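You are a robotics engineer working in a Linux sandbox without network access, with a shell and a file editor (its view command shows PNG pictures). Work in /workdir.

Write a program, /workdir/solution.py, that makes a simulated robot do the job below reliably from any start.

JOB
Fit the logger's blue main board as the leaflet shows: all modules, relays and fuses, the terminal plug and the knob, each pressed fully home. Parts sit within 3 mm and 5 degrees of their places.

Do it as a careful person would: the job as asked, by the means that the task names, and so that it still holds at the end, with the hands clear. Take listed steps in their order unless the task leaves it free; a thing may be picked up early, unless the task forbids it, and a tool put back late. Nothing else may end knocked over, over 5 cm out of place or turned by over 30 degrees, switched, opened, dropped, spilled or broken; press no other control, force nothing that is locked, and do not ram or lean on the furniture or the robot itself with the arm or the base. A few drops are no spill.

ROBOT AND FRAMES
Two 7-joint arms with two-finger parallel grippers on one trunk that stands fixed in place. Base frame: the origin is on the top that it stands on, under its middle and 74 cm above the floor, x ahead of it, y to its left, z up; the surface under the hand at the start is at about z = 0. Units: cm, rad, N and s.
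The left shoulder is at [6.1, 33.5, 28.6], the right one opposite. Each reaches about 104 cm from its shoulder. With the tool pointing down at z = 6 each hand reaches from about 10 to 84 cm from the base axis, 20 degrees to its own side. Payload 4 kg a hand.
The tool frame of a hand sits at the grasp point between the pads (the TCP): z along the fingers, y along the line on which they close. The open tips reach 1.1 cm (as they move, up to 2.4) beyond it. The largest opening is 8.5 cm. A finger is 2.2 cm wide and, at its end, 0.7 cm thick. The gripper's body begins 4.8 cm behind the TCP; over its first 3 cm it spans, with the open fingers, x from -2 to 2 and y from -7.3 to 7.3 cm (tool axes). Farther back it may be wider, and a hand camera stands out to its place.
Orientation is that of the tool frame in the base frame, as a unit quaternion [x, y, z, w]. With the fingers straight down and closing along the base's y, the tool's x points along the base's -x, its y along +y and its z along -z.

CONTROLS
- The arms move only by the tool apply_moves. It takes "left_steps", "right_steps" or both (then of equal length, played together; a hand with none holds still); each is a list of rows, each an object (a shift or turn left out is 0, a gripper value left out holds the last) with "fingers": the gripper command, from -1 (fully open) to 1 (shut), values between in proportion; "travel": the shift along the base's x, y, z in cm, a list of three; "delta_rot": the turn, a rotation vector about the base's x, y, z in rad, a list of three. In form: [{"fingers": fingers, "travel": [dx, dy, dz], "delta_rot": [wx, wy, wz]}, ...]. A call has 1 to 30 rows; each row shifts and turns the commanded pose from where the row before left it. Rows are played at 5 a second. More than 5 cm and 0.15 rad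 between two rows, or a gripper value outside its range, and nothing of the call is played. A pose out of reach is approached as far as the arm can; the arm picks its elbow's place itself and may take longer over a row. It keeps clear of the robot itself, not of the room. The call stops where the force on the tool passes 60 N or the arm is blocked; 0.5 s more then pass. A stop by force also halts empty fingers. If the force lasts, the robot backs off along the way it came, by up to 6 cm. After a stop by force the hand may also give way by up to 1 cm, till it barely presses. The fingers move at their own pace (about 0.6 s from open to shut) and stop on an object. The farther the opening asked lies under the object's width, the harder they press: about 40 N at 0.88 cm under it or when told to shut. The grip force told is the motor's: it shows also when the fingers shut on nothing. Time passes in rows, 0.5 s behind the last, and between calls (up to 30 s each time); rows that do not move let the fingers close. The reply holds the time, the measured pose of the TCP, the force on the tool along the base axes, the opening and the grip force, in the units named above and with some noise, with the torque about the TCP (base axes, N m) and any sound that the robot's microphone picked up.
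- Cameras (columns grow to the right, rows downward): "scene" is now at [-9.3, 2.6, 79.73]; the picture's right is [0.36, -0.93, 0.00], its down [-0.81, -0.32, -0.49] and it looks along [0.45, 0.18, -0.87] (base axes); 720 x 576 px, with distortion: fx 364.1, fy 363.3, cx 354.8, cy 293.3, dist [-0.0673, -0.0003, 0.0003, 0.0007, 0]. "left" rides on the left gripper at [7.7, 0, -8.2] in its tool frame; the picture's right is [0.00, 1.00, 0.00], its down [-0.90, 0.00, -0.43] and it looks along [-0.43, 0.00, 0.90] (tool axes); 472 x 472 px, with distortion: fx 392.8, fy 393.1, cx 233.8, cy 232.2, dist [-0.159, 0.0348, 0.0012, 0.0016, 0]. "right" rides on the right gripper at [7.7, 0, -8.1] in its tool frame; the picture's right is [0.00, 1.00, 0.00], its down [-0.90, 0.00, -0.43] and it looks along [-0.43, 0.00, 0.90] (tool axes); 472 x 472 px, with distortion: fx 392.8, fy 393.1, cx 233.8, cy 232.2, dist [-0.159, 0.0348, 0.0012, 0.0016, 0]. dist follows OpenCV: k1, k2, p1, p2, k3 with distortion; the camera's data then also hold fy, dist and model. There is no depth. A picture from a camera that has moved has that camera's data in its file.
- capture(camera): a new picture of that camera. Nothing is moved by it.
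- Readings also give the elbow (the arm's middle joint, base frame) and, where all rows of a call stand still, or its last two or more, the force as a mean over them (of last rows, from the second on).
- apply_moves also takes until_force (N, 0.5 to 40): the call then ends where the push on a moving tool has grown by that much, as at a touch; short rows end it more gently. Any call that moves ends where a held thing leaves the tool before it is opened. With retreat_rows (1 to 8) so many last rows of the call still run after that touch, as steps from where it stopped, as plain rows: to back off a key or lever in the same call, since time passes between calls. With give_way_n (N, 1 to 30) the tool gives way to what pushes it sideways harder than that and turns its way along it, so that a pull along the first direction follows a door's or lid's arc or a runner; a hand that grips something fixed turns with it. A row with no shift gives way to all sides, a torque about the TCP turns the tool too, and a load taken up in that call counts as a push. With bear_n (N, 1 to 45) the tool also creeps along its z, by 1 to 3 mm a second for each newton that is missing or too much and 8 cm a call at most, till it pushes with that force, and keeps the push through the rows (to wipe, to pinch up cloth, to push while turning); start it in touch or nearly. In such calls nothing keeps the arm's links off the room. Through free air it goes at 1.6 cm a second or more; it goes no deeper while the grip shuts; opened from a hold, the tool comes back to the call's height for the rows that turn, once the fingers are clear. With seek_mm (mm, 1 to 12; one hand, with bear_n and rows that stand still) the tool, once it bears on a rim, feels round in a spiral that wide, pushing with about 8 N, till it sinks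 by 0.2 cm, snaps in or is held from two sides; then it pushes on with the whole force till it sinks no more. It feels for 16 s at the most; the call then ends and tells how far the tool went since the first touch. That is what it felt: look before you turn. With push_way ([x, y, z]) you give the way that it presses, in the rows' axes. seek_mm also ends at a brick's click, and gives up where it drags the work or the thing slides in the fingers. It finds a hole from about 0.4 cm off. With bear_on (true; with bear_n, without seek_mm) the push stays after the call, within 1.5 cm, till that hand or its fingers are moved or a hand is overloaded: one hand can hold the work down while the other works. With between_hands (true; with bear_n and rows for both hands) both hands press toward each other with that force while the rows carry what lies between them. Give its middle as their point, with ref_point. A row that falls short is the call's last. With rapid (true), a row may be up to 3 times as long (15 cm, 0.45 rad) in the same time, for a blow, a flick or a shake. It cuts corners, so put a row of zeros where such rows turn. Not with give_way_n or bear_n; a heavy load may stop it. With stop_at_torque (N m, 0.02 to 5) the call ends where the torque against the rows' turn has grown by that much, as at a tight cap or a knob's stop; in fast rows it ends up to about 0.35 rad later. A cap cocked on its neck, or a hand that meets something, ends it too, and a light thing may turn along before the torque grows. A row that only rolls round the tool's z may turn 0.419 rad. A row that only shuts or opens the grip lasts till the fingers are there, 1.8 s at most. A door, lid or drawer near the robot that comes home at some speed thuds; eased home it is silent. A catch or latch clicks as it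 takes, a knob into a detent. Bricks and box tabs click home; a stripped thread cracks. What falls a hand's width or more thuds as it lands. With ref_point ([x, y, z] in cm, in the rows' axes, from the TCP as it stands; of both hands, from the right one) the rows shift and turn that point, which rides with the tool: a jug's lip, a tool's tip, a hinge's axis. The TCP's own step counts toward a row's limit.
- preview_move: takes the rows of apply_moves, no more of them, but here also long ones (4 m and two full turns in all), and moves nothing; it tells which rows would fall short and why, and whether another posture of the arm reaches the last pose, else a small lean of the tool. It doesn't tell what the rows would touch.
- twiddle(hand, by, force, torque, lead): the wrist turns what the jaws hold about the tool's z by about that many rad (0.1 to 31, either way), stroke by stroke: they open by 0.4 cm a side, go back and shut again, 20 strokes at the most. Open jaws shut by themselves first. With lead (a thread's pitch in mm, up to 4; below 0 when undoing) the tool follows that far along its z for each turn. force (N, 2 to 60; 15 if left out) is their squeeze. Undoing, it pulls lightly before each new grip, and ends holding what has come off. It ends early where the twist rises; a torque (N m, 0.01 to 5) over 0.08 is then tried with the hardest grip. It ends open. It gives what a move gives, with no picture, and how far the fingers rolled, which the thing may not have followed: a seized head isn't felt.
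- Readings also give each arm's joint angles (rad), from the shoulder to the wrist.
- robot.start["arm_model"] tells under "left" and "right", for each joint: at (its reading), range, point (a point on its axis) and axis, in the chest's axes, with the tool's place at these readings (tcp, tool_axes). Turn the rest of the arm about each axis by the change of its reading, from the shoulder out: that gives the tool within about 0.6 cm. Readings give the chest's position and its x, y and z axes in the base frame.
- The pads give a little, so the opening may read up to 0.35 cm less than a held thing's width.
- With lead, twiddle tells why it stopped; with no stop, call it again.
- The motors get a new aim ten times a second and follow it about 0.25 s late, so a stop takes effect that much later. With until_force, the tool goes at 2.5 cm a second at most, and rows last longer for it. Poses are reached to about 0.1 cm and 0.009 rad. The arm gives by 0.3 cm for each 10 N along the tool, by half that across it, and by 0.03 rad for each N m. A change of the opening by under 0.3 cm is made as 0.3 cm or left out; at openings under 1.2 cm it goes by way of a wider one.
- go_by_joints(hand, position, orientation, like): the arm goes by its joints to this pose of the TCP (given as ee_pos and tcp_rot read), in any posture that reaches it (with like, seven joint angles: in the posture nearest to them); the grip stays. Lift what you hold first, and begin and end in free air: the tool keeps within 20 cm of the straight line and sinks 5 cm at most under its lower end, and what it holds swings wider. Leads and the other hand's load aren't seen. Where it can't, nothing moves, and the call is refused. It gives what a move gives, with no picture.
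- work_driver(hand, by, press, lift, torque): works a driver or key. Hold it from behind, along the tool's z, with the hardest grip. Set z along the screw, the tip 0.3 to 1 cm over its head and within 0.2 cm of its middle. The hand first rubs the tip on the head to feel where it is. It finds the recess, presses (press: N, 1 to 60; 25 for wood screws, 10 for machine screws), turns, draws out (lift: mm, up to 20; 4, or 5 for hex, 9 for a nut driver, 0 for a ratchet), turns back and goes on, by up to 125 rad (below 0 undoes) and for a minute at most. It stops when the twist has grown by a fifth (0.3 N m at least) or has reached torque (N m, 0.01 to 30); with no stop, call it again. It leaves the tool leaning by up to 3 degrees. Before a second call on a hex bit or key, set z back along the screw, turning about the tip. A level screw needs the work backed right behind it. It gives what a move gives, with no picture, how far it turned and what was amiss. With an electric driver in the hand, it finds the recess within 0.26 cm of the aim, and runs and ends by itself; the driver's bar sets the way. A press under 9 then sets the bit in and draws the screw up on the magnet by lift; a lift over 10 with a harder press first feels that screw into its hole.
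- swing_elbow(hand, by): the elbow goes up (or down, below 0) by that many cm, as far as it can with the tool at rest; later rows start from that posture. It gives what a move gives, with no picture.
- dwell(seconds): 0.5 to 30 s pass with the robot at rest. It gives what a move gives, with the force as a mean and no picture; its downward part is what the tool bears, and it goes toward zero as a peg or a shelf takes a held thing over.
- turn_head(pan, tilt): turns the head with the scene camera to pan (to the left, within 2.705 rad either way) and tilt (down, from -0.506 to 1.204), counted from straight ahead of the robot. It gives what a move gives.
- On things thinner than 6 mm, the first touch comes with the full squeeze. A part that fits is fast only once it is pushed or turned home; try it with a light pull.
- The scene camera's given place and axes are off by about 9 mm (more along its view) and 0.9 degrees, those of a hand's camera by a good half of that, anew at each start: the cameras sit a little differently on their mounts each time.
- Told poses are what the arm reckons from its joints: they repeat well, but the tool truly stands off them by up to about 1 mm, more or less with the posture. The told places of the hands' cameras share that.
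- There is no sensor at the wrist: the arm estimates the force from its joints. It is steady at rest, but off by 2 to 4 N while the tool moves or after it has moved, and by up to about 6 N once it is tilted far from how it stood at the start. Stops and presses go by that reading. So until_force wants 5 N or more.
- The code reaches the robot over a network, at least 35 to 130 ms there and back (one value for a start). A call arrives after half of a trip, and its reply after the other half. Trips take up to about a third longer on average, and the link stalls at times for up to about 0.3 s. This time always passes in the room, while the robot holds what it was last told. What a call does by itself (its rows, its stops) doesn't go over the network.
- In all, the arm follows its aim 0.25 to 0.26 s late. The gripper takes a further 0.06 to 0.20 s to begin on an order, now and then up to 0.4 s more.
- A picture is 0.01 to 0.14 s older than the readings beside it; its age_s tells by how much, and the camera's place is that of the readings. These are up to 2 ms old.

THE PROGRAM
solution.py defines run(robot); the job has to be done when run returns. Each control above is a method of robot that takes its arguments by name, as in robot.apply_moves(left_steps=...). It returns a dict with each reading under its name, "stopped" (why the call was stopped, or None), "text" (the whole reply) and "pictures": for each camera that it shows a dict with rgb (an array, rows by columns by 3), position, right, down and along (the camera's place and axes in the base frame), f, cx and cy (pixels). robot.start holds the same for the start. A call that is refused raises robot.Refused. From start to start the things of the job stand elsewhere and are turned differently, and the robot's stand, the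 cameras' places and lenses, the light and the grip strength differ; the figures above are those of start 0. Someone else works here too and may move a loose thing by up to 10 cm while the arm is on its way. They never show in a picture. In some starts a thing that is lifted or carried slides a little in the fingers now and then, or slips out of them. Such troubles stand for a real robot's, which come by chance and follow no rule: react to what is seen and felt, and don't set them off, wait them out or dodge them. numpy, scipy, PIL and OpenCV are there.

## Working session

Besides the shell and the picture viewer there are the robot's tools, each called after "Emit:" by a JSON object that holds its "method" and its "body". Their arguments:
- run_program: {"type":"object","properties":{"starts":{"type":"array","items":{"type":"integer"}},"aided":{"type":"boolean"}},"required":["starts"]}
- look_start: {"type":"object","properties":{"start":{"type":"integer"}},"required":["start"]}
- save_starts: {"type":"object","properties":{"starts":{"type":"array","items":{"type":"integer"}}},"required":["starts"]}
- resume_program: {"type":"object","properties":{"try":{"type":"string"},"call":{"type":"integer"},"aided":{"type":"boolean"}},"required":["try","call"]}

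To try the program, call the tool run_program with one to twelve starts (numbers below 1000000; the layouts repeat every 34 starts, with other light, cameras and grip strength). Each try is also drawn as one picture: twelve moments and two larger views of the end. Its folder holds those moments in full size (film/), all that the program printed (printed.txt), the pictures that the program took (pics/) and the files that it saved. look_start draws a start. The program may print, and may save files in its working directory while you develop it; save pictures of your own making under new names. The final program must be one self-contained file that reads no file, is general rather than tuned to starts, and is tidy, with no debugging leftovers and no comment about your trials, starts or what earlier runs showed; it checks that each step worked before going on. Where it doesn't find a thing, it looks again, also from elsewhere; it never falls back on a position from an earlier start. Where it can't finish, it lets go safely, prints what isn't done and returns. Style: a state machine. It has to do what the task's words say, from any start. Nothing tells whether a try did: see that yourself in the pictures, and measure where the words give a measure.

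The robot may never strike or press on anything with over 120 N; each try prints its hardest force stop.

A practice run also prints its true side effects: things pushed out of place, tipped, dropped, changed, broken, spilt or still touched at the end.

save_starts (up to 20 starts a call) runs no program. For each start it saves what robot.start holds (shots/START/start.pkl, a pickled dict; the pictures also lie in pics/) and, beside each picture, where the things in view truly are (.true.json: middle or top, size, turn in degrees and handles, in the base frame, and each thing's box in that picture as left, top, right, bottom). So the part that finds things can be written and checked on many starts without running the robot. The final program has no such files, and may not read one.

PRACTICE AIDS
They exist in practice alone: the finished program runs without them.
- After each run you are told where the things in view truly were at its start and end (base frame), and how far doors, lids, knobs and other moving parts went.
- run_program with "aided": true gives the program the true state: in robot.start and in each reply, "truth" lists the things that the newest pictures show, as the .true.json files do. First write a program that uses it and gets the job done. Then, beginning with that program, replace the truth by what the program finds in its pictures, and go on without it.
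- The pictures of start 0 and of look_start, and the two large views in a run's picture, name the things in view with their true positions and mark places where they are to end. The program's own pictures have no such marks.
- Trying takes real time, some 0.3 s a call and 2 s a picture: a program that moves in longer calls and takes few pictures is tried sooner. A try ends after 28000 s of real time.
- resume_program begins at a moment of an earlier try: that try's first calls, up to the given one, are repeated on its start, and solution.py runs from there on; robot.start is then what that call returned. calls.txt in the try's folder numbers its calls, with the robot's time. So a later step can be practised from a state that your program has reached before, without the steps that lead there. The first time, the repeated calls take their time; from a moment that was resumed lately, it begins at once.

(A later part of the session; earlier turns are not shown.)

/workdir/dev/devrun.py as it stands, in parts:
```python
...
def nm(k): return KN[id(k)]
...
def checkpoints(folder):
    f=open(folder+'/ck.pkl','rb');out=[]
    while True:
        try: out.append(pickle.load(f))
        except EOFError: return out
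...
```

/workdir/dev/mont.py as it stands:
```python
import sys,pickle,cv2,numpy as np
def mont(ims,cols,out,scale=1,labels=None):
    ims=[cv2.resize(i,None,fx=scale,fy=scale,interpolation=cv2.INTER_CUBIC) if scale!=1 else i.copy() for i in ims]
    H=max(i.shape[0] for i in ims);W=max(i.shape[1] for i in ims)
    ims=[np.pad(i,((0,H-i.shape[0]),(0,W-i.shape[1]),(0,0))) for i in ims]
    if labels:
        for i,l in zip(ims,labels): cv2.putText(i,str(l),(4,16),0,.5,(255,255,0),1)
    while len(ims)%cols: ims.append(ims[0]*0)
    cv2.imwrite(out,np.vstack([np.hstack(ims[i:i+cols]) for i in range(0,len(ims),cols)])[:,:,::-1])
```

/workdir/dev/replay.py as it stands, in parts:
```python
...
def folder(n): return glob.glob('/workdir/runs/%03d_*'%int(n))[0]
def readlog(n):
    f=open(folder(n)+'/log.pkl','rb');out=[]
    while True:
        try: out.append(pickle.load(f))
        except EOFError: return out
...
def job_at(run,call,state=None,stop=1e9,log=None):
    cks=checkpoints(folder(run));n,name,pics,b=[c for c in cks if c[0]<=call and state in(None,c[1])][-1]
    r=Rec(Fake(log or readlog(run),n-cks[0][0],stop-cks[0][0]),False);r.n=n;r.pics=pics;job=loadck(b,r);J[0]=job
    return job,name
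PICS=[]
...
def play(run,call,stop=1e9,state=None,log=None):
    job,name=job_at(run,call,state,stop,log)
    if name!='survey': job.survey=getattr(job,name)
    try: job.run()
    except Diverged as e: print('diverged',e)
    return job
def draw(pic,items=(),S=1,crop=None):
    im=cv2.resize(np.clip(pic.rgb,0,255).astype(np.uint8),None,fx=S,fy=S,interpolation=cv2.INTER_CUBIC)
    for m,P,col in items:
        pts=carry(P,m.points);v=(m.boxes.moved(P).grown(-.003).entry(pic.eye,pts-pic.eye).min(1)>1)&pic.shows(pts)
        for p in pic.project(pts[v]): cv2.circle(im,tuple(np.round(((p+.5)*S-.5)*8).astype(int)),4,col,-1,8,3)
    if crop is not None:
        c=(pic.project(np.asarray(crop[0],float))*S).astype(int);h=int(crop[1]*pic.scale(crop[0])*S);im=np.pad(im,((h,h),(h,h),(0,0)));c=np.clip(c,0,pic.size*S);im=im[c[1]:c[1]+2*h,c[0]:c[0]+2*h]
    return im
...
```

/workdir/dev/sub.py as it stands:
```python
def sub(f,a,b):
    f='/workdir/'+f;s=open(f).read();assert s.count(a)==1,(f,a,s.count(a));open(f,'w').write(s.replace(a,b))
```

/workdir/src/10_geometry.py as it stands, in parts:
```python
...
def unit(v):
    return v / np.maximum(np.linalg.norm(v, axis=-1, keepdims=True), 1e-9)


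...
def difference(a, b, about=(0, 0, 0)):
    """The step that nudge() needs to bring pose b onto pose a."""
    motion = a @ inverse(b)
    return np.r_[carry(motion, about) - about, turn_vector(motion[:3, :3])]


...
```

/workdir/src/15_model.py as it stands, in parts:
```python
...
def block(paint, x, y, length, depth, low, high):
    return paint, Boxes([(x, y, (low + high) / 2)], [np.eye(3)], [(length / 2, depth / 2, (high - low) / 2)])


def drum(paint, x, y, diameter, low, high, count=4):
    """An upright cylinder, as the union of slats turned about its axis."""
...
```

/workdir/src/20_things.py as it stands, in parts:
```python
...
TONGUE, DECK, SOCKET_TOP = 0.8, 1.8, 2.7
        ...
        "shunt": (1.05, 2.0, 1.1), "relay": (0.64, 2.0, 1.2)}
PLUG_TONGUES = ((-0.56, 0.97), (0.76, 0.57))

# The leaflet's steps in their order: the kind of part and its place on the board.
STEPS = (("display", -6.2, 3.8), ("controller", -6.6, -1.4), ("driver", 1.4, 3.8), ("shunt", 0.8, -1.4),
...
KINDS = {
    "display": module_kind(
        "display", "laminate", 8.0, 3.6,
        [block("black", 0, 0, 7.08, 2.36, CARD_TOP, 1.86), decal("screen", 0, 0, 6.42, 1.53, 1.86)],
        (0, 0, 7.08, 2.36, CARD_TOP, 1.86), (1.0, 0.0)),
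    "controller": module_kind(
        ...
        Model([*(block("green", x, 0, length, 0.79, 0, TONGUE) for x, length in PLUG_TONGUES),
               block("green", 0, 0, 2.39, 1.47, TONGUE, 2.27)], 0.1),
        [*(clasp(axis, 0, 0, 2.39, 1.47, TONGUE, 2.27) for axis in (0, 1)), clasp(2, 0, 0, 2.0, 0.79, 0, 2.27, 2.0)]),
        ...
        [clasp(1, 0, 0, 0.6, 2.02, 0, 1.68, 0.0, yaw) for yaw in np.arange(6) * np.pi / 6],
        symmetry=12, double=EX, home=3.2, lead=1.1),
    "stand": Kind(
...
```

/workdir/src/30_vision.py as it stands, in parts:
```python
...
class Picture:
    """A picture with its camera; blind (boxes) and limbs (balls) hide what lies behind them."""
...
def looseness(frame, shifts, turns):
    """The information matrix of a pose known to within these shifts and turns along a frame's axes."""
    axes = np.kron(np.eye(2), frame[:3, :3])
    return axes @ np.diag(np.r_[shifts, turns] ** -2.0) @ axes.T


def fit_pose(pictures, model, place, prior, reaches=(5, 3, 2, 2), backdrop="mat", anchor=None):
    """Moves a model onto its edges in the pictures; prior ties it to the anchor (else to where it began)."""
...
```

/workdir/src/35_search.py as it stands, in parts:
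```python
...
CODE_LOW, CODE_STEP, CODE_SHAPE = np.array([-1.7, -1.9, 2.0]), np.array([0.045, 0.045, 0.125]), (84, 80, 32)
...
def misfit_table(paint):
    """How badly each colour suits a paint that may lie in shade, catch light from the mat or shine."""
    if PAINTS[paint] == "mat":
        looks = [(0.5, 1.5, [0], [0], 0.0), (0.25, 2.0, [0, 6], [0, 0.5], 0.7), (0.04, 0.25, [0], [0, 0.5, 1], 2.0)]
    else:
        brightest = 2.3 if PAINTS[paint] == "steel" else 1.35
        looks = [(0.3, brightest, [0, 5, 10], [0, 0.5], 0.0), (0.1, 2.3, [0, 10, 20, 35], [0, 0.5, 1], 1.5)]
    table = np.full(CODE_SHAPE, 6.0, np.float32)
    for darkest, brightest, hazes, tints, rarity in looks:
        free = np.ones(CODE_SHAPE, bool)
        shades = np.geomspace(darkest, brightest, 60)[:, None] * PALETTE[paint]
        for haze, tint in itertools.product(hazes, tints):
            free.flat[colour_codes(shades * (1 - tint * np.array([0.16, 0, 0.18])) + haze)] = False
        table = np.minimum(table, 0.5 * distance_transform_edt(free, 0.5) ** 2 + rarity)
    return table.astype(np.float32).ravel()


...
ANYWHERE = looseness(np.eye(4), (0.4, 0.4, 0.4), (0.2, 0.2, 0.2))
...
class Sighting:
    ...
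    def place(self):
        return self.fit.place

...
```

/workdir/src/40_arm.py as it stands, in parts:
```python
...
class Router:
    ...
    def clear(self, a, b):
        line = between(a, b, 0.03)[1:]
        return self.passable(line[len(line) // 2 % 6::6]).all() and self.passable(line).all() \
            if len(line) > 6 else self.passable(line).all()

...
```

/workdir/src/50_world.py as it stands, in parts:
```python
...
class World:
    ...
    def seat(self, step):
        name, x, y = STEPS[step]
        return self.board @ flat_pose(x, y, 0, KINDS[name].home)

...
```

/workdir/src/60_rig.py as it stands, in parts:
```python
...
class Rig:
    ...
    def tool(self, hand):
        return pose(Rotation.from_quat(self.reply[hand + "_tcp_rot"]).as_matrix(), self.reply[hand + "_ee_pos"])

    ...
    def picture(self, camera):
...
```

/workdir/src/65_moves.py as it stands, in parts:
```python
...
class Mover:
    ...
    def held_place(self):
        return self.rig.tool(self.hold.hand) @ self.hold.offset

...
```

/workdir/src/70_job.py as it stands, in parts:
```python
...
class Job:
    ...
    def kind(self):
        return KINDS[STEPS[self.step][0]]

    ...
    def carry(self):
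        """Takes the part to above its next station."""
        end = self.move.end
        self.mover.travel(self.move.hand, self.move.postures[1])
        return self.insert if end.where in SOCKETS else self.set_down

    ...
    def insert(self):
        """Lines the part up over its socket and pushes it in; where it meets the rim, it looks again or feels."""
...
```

View /workdir/viz/a.png

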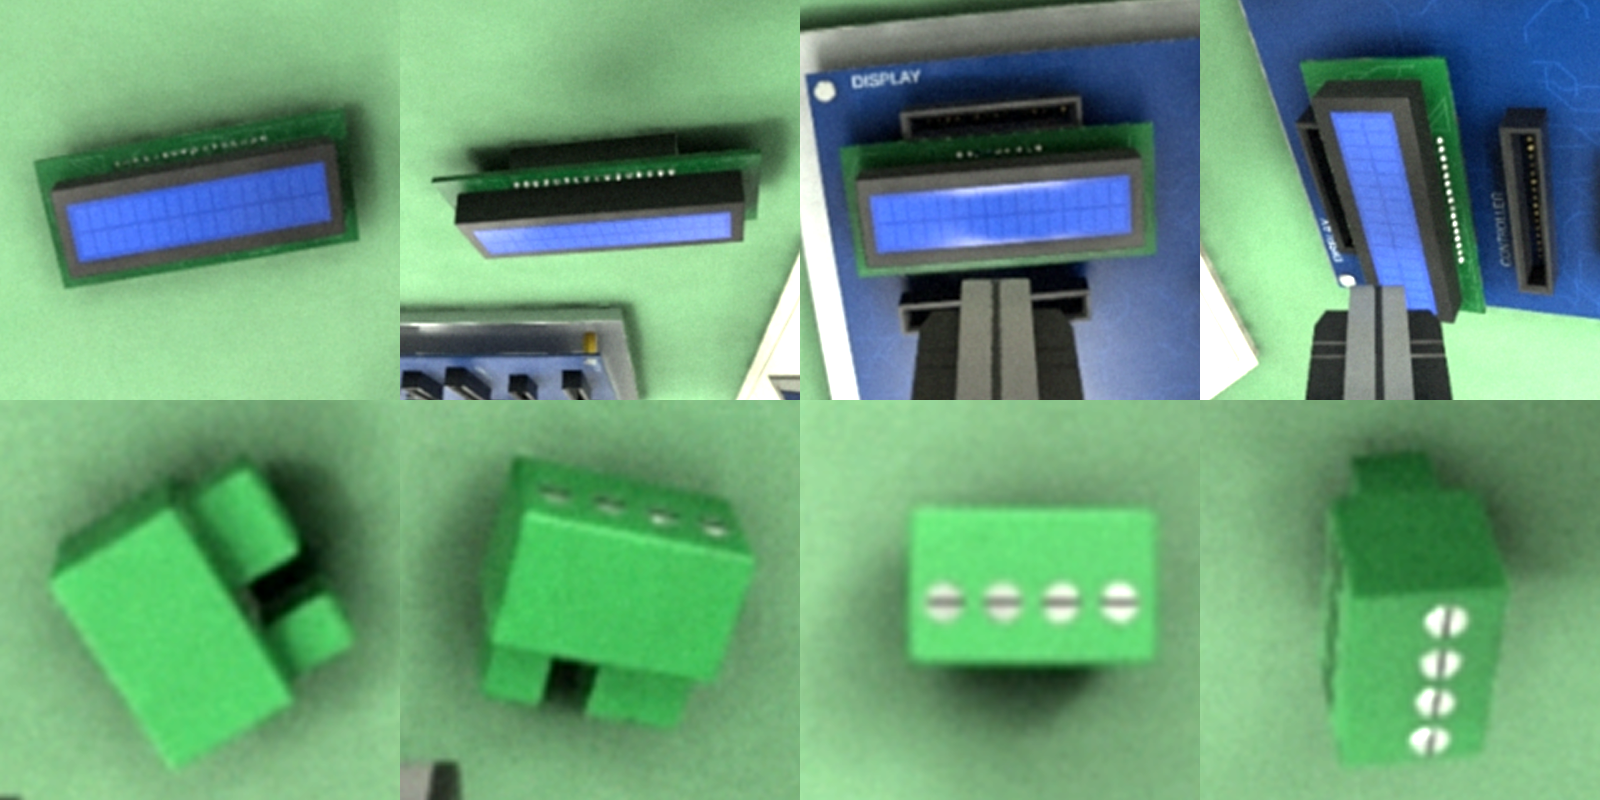

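```bash
cd /workdir; export OMP_NUM_THREADS=1 OPENBLAS_NUM_THREADS=1; grep -n 'SETBACK' runs/013_start4/printed.txt | cut -c1-200 | sed -n 4,9p; cat > dev/t_a.py <<'E'
import sys;sys.path.insert(0,'/workdir/dev')
from replay import *
log=readlog(13)
for i in range(203,212):
    n,k,o=log[i];print(i,n,k.get('hand'),np.array(k.get('like',[])),np.array(o[k['hand']+'_joint angles']) if 'hand' in k else '')
bad=[i for i,(n,k,o) in enumerate(log) if n=='go_by_joints' and (isinstance(o,str) or np.abs(np.array(o[k['hand']+'_joint angles'])-k['like']).max()>.1)]
print(bad)
for i in bad[:6]:
    n,k,o=log[i];h=k['hand'];p=[x[2] for x in log[:i] if not isinstance(x[2],str) and h+'_joint angles' in x[2]][-1]
    print(i,h,'from',np.array(p[h+'_joint angles']),'like',np.array(k['like']),o if isinstance(o,str) else np.array(o[h+'_joint angles']))
print(log[0][2]['arm_model']['left']['range'])
E
python3 dev/t_a.py
```

```text
417:  !! SETBACK in verify step 9 #591: the part is not home
511:  !! SETBACK in find step 9 #853: the arm took another posture than planned
515:  !! SETBACK in find step 9 #857: go_by_joints was refused: it found no way there; nothing moved
538:  !! SETBACK in inspect step 9 #927: the arm took another posture than planned
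543:  !! SETBACK in inspect step 9 #933: the arm took another posture than planned
548:  !! SETBACK in inspect step 9 #939: the arm took another posture than planned
203 capture None [] 
204 go_by_joints left [ 0.83  0.7  -0.36  1.57  0.3   0.86 -1.27] [ 0.84  0.7  -0.35  1.56  0.29  0.87 -1.26]
205 go_by_joints left [ 1.09  0.95 -0.31  1.2   0.71  0.71 -0.93] [ 1.09  0.95 -0.32  1.19  0.71  0.72 -0.93]
206 capture None [] 
207 go_by_joints left [ 0.44  0.34 -0.23  1.26  0.45  0.98 -0.63] [ 0.43  0.34 -0.24  1.27  0.46  0.98 -0.64]
208 go_by_joints left [-0.21 -0.27 -0.14  1.34  0.18  1.24 -0.32] [-0.2  -0.28 -0.13  1.34  0.19  1.24 -0.33]
209 go_by_joints left [-0.6   0.12  0.    0.5   0.    1.5   0.  ] [-0.54  0.13  0.1   0.48 -0.04  1.51  0.01]
210 go_by_joints left [-0.6   0.12  0.    0.5   0.    1.5   0.  ] [-0.54  0.13  0.1   0.48 -0.04  1.51  0.01]
211 capture None [] 
[58, 59, 72, 209, 210, 354, 372, 385, 386, 387, 388, 390, 401, 853, 855, 857, 927, 933, 939, 945, 951, 957, 963, 969, 975, 981, 987, 993]
58 left from [-0.59  0.12  0.03  0.49 -0.01  1.51  0.  ] like [-0.41  0.08  0.01  1.38 -0.1   1.19  0.55] [-0.5   0.08 -0.09  1.37 -0.08  1.19  0.54]
59 left from [-0.5   0.08 -0.09  1.37 -0.08  1.19  0.54] like [-0.23  0.03  0.    2.26 -0.18  0.87  1.1 ] [-0.43  0.04 -0.2   2.25 -0.18  0.87  1.09]
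72 left from [ 1.5   0.23 -0.01  2.15  0.62  0.85 -1.96] like [ 1.54  0.06  0.    2.22  0.13  0.87 -1.64] [ 1.43  0.06 -0.12  2.22  0.14  0.87 -1.65]
209 left from [-0.2  -0.28 -0.13  1.34  0.19  1.24 -0.33] like [-0.6   0.12  0.    0.5   0.    1.5   0.  ] [-0.54  0.13  0.1   0.48 -0.04  1.51  0.01]
210 left from [-0.54  0.13  0.1   0.48 -0.04  1.51  0.01] like [-0.6   0.12  0.    0.5   0.    1.5   0.  ] [-0.54  0.13  0.1   0.48 -0.04  1.51  0.01]
354 left from [ 1.5   0.71 -0.08  1.62  0.07  0.82  2.42] like [ 1.29  0.81 -0.    1.37  0.    0.97  1.85] [ 1.35  0.77 -0.04  1.45  0.04  0.92  2.05]
[[-3.05433, 3.05433], [-2.19911, 2.19911], [-3.05433, 3.05433], [0.03491, 2.53073], [-3.05433, 3.05433], [-2.04204, 2.04204], [-3.05433, 3.05433]]
```

```bash
cd /workdir; export OMP_NUM_THREADS=1 OPENBLAS_NUM_THREADS=1; cat >> dev/t_a.py <<'E'
print()
for i in (372,385,386,387,388,390,401,853,855,857,927,933):
    n,k,o=log[i];h=k['hand'];p=[x[2] for x in log[:i] if not isinstance(x[2],str) and h+'_joint angles' in x[2]][-1]
    print(i,h,'from',np.array(p[h+'_joint angles']),'like',np.array(k['like']),o if isinstance(o,str) else np.array(o[h+'_joint angles']), '' if isinstance(o,str) else o['time']-p['time'])
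E
python3 dev/t_a.py | tail -12
```

```text
372 right from [-0.56  0.12  0.05  0.79 -0.02  1.51  0.01] like [-0.08 -0.03 -0.73  1.44  0.03  1.53 -0.4 ] [ 0.14 -0.03 -0.52  1.44  0.03  1.53 -0.41] 4.5
385 right from [-0.27 -0.07 -2.78  2.33 -0.28  0.72 -2.4 ] like [-0.91 -0.06 -2.53  2.36 -0.31  0.84 -2.6 ] [-0.77 -0.07 -2.39  2.36 -0.33  0.84 -2.59] 2.1000000000000227
386 right from [-0.77 -0.07 -2.39  2.36 -0.33  0.84 -2.59] like [-1.54 -0.05 -2.28  2.39 -0.34  0.95 -2.81] [-1.37 -0.06 -2.11  2.39 -0.35  0.95 -2.79] 2.3999999999999773
387 right from [-1.37 -0.06 -2.11  2.39 -0.35  0.95 -2.79] like [-1.67 -0.3  -2.32  2.14 -0.37  1.08 -1.98] [-1.58 -0.33 -2.2   2.14 -0.41  1.1  -1.93] 3.300000000000068
388 right from [-1.58 -0.33 -2.2   2.14 -0.41  1.1  -1.93] like [-1.97 -0.53 -2.54  1.9  -0.39  1.2  -1.17] [-1.89 -0.56 -2.42  1.9  -0.44  1.23 -1.11] 3.099999999999909
390 right from [-2.23 -0.78 -2.69  1.67 -0.44  1.34 -0.32] like [-2.34 -0.74 -2.76  1.62 -0.44  1.37 -0.15] [-2.27 -0.76 -2.66  1.61 -0.5   1.4  -0.1 ] 1.3999999999999773
401 right from [-2.25 -0.8  -2.59  1.59 -0.54  1.44 -0.06] like [-2.24 -0.63 -2.71  1.8  -0.44  1.08 -0.23] [-2.18 -0.65 -2.61  1.8  -0.51  1.11 -0.17] 1.8999999999999773
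853 right from [-1.87  0.69  1.23  1.88 -0.79  0.49  1.93] like [-1.57  1.18  1.7   1.61 -1.1  -0.15  1.4 ] [-1.87  0.64  0.69  1.6  -1.11 -0.92  2.07] 4.900000000000091
855 right from [-1.87  0.64  0.69  1.6  -1.11 -0.92  2.07] like [-2.46  0.02  0.35  1.26 -0.93 -1.27  1.99] [-2.34  0.02  0.47  1.26 -0.93 -1.27  1.99] 7.7999999999999545
857 right from [-2.85 -0.97  0.62  1.51 -0.94 -1.3   2.07] like [-2.57 -0.47  1.37  1.93 -0.52 -0.97  1.54] it found no way there; nothing moved 
927 right from [-2.09  0.25  2.54  1.83  0.72  1.05 -2.5 ] like [-1.93  1.05  2.42  1.57  0.7   1.15 -2.3 ] [-1.42  0.37  1.75  1.57  1.54  2.05 -2.75] 3.599999999999909
933 right from [-2.08  0.26  2.56  1.84  0.72  1.04 -2.5 ] like [-1.92  1.05  2.43  1.57  0.71  1.14 -2.31] [-1.39  0.37  1.77  1.58  1.55  2.05 -2.76] 3.7000000000000455
```

```bash
cd /workdir; export OMP_NUM_THREADS=1 OPENBLAS_NUM_THREADS=1; cat > dev/t_a.py <<'E'
import sys;sys.path.insert(0,'/workdir/dev')
from replay import *
log=readlog(13)
job,_=job_at(13,592,None,1e9,log);w=job.world
def pic(i):
    n,k,o=log[i];c=k['camera'];return Picture(o['pictures'][c],job.rig.mounts[c])
ims=[]
kn=carry(w.seat(9),(0,0,.7))
caps=[i for i,(n,k,o) in enumerate(log) if n=='capture' and k['camera']!='scene']
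for i in [i for i in caps if 574<=i<=626][:7]: ims.append(cv2.resize(draw(pic(i),[],3,(kn,2.6)),(300,300),interpolation=cv2.INTER_CUBIC))
for i in (502,523,525,527,548): 
    p=pic(i);c=carry(w.seat(8),(0,0,1.5)) if i==548 else carry(p.told,(0,3.5,12));ims.append(cv2.resize(draw(p,[],3,(c,3.)),(300,300),interpolation=cv2.INTER_CUBIC))
mont([np.clip(i*1.3,0,255).astype(np.uint8) for i in ims],4,'viz/a.png')
E
python3 dev/t_a.py
```

```text
(no output)
```

View /workdir/viz/a.png

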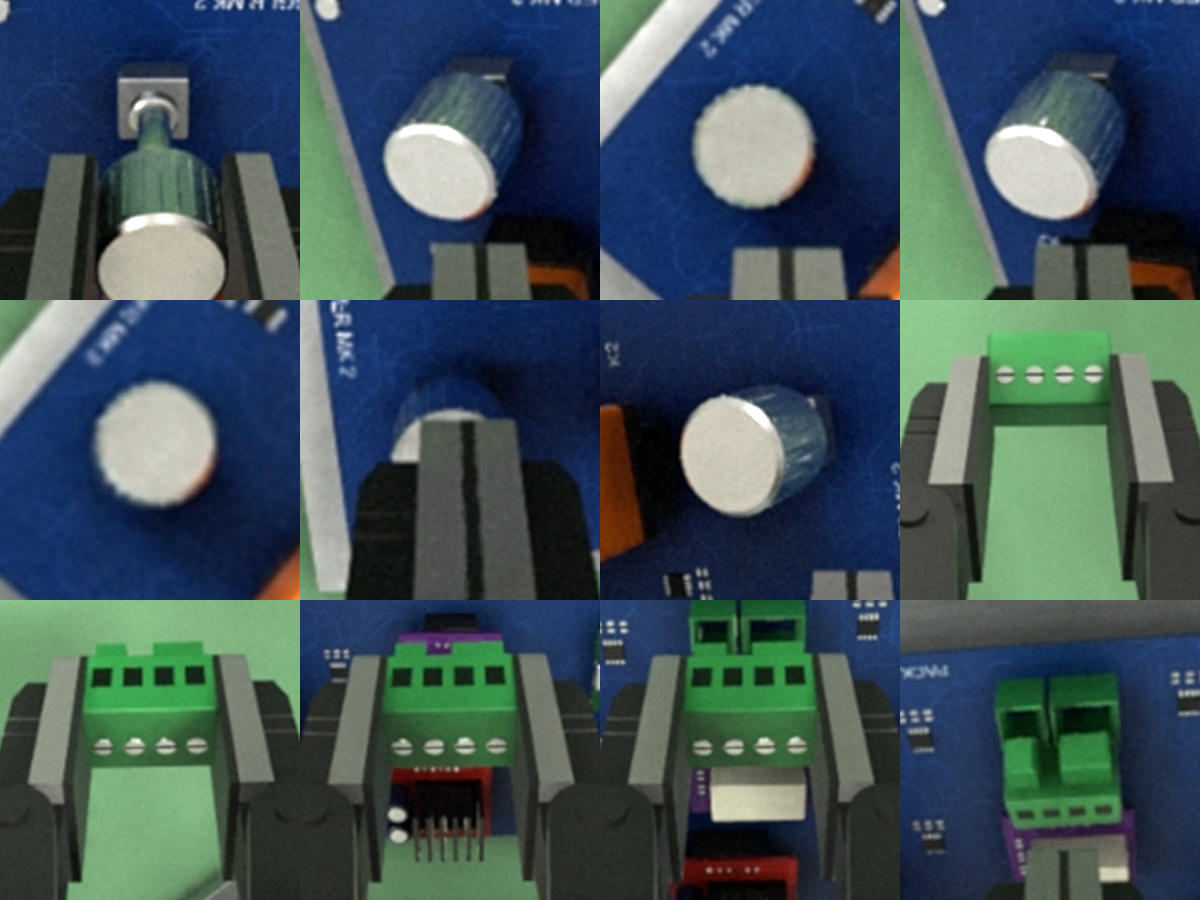

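```bash
cd /workdir; export OMP_NUM_THREADS=1 OPENBLAS_NUM_THREADS=1; cp -r src /tmp/src_v1; cat > /tmp/e.py <<'E'
import sys;sys.path.insert(0,'/workdir/dev')
from sub import sub
f='src/20_things.py'
sub(f,'''PLUG_TONGUES = ((-0.56, 0.97), (0.76, 0.57))
''','''PLUG_TONGUES = ((-0.56, 0.97), (0.76, 0.57))
PLUG_POLES = (-0.85, -0.283, 0.283, 0.85)
''')
sub(f,'''               block("green", 0, 0, 2.39, 1.47, TONGUE, 2.27)], 0.1),''','''               block("green", 0, 0, 2.39, 1.47, TONGUE, 2.27),
               *(drum("steel", x, 0.18, 0.36, 2.26, 2.285, 2) for x in PLUG_POLES),
               *(block("black", x, -0.732, 0.32, 0.013, 1.25, 1.6) for x in PLUG_POLES)], 0.1),''')
sub(f,'home=3.2, lead=1.1','home=3.0, lead=1.3')
f='src/35_search.py'
sub(f,'''    table = np.full(CODE_SHAPE, 6.0, np.float32)
''','''    mirrored = PALETTE[PAINTS.index("board")] if PAINTS[paint] == "mirror" else PALETTE[paint]
    colours = np.unique(np.linspace(PALETTE[paint], mirrored, 20), axis=0)
    table = np.full(CODE_SHAPE, 6.0, np.float32)
''')
sub(f,'np.geomspace(darkest, brightest, 60)[:, None] * PALETTE[paint]','np.geomspace(darkest, brightest, 60)[:, None, None] * colours')
E
python3 /tmp/e.py; cat > dev/t_a.py <<'E'
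import sys;sys.path.insert(0,'/workdir/dev')
from replay import *
log=readlog(13)
ims=[];K=KINDS['plug']
for a,b in ((476,483),(507,513)):
    PICS.clear();job=play(13,a,b,'inspect',log)
    for p in PICS[:2]:
        f=fit_pose([p],K.model,job.part.place,ANYWHERE,(5,3,2,2));print(f.support)
        ims.append(cv2.resize(draw(p,[(K.model,f.place,(255,0,0))],6,(job.part.middle,K.model.radius*1.05)),(400,400),interpolation=cv2.INTER_AREA))
for c,i in ((501,502),(524,525),(524,527)):
    PICS.clear();job=play(13,c,i,None,log);p=PICS[-1]
    f=fit_pose([p],K.model,job.mover.held_place(),ANYWHERE,(5,3,2,2),None);print(f.support,difference(f.place,job.mover.held_place(),f.place[:3,3]))
    ims.append(cv2.resize(draw(p,[(K.model,f.place,(255,0,0))],6,(carry(f.place,K.model.middle),K.model.radius*1.05)),(400,400),interpolation=cv2.INTER_AREA))
mont([np.clip(i*1.3,0,255).astype(np.uint8) for i in ims],4,'viz/a.png')
E
python3 dev/t_a.py | cut -c1-170
```

```text
[inspect] step 8 #476 pic 476 t 0 real 1 (robot 0)
  !! SETBACK in inspect step 8 #481: the arm took another posture than planned
[recover] step 8 #481 pic 479 t 939 real 2 (robot 0)
diverged (482, 'apply_moves')
0.46382978723404256
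[inspect] step 8 #507 pic 502 t 0 real 2 (robot 0)
   measure plug (21.99 -20.83 -0.10 y-45.2 t5.1) g20.8 q0.76 s0.54 n209 sc0.65 lead 4.96 TRUE d[-0.08  0.2  -0.16] y-45 t0 pic 513
   settle table (21.77 -20.88 0.00 y-45.2 t0.0)  TRUE d[-0.23  0.22 -0.06] y-45 t0
[plan] step 8 #513 pic 513 t 1000 real 7 (robot 0)
diverged (514, 'capture')
0.5074626865671642
0.6666666666666666
[set_down] step 8 #501 pic 498 t 0 real 7 (robot 0)
   held [ 0.01  0.02  0.01  0.05 -0.88  0.01] sup 0.68 n 87 pic 502
diverged (503, 'apply_moves')
0.9523809523809523 [-0.11 -0.03 -0.47  0.02 -0.   -0.  ]
[insert] step 8 #524 pic 523 t 0 real 7 (robot 0)
   held [ 0.03 -0.04  0.02  0.03 -0.44 -0.09] sup 0.58 n 98 pic 525
   follow_board [-0.03  0.12 -0.03  0.31  0.08  0.07] sup 0.74
diverged (526, 'apply_moves')
0.7678571428571429 [-0.37 -0.    0.35  0.02  0.05  0.02]
[insert] step 8 #524 pic 523 t 0 real 7 (robot 0)
   held [ 0.03 -0.04  0.02  0.03 -0.44 -0.09] sup 0.58 n 98 pic 525
   follow_board [-0.03  0.12 -0.03  0.31  0.08  0.07] sup 0.74
     #526 rel [0.01 0.06 1.65 0.27 0.08 0.02] F [0.1, -0.9, 0.9] w 2.44 {'until_force': 10}
   held [ 0.02  0.01  0.01 -0.08 -0.34 -0.06] sup 0.58 n 99 pic 527
   follow_board [ 0.02  0.01 -0.    0.06  0.06  0.01] sup 0.67
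diverged (528, 'apply_moves')
0.7588235294117647 [-0.35 -0.01  0.25  0.02  0.06  0.03]
```

View /workdir/viz/a.png

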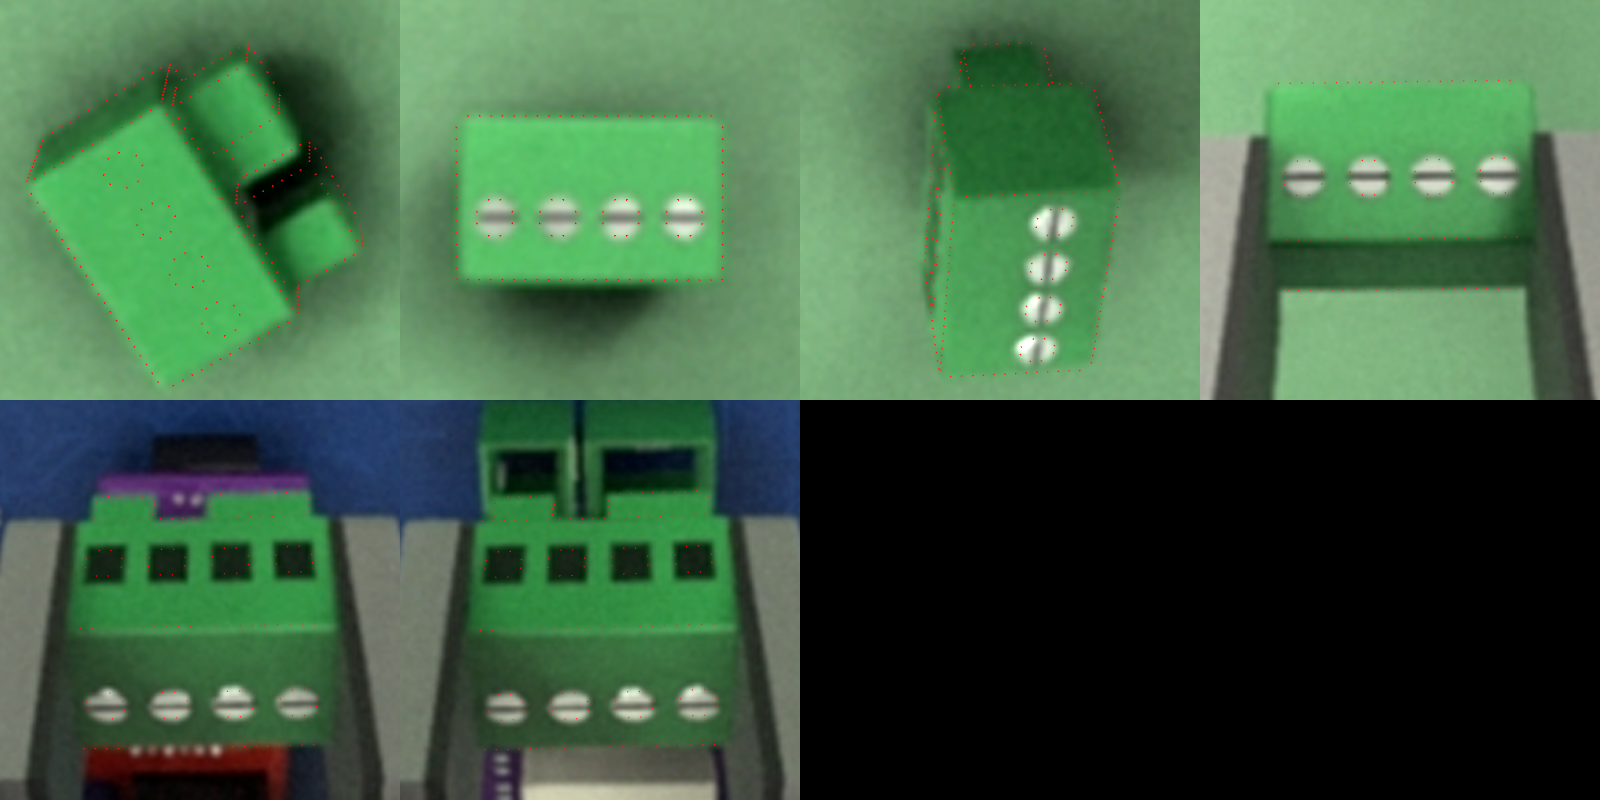

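```bash
cd /workdir; export OMP_NUM_THREADS=1 OPENBLAS_NUM_THREADS=1; cat > dev/t_held.py <<'E'
import sys,io,contextlib;sys.path.insert(0,'/workdir/dev')
from replay import *
run_=int(sys.argv[1]);log=readlog(run_)
for n,name,pics,b in checkpoints(folder(run_)):
    if name in('insert','set_down','line_up'):
        job,_=job_at(run_,n,name,1e9,log)
        i=next(i for i in range(n+1,len(log)) if log[i][0]=='capture')
        h=job.mover.hold;job.rig.reply=log[i][2] if h.hand+'_ee_pos' in log[i][2] else log[n][2];job.rig.robot.r.n=i-1
        p=job.rig.picture(h.hand);P=job.mover.held_place();tool=job.rig.tool(h.hand);m=carry(P,h.kind.model.middle);ray=unit(m-p.eye)
        f0=fit_pose([p],h.kind.model,P,looseness(tool,(.04,.06,.04),(.01,.02,.01)),(6,4,3,2),None)
        f=fit_pose([p],h.kind.model,f0.place,looseness(tool,(.5,.06,.5),(.01,.04,.01)),(5,4,3,2,2),None)
        C=np.linalg.inv(f.information+looseness(tool,(5,.06,5),(.01,.04,.01)))
        print(n,name,nm(h.kind),'along %.2f'%((carry(f.place,h.kind.model.middle)-m)@ray),'sd %.2f'%np.sqrt(ray@C[:3,:3]@ray),'sup %.2f>%.2f n %d'%(f0.support,f.support,f.count),'rot %.1f'%(57*difference(f.place,P)[3:]@tool[:3,1]))
E
python3 dev/t_held.py 13
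```

```text
109 insert display along 0.04 sd 0.03 sup 0.80>0.79 n 249 rot 0.1
157 insert display along 0.14 sd 0.04 sup 0.71>0.83 n 251 rot 2.0
189 insert controller along 0.07 sd 0.04 sup 0.68>0.67 n 138 rot -0.8
234 insert driver along -0.10 sd 0.05 sup 0.54>0.54 n 154 rot 0.8
272 insert shunt along 0.14 sd 0.08 sup 0.71>0.75 n 100 rot -0.4
317 insert relay along -0.08 sd 0.08 sup 0.83>0.83 n 106 rot -0.4
390 insert relay along -0.25 sd 0.12 sup 0.83>1.00 n 94 rot -0.7
427 insert red fuse along -0.16 sd 0.11 sup 0.91>0.95 n 112 rot -1.3
462 insert blue fuse along -0.36 sd 0.27 sup 0.74>0.80 n 55 rot 0.1
501 set_down plug along 0.51 sd 0.11 sup 0.68>0.95 n 119 rot -2.0
524 insert plug along -0.46 sd 0.07 sup 0.58>0.75 n 126 rot 2.1
571 insert knob along 0.12 sd 0.07 sup 0.48>0.61 n 51 rot -2.1
```

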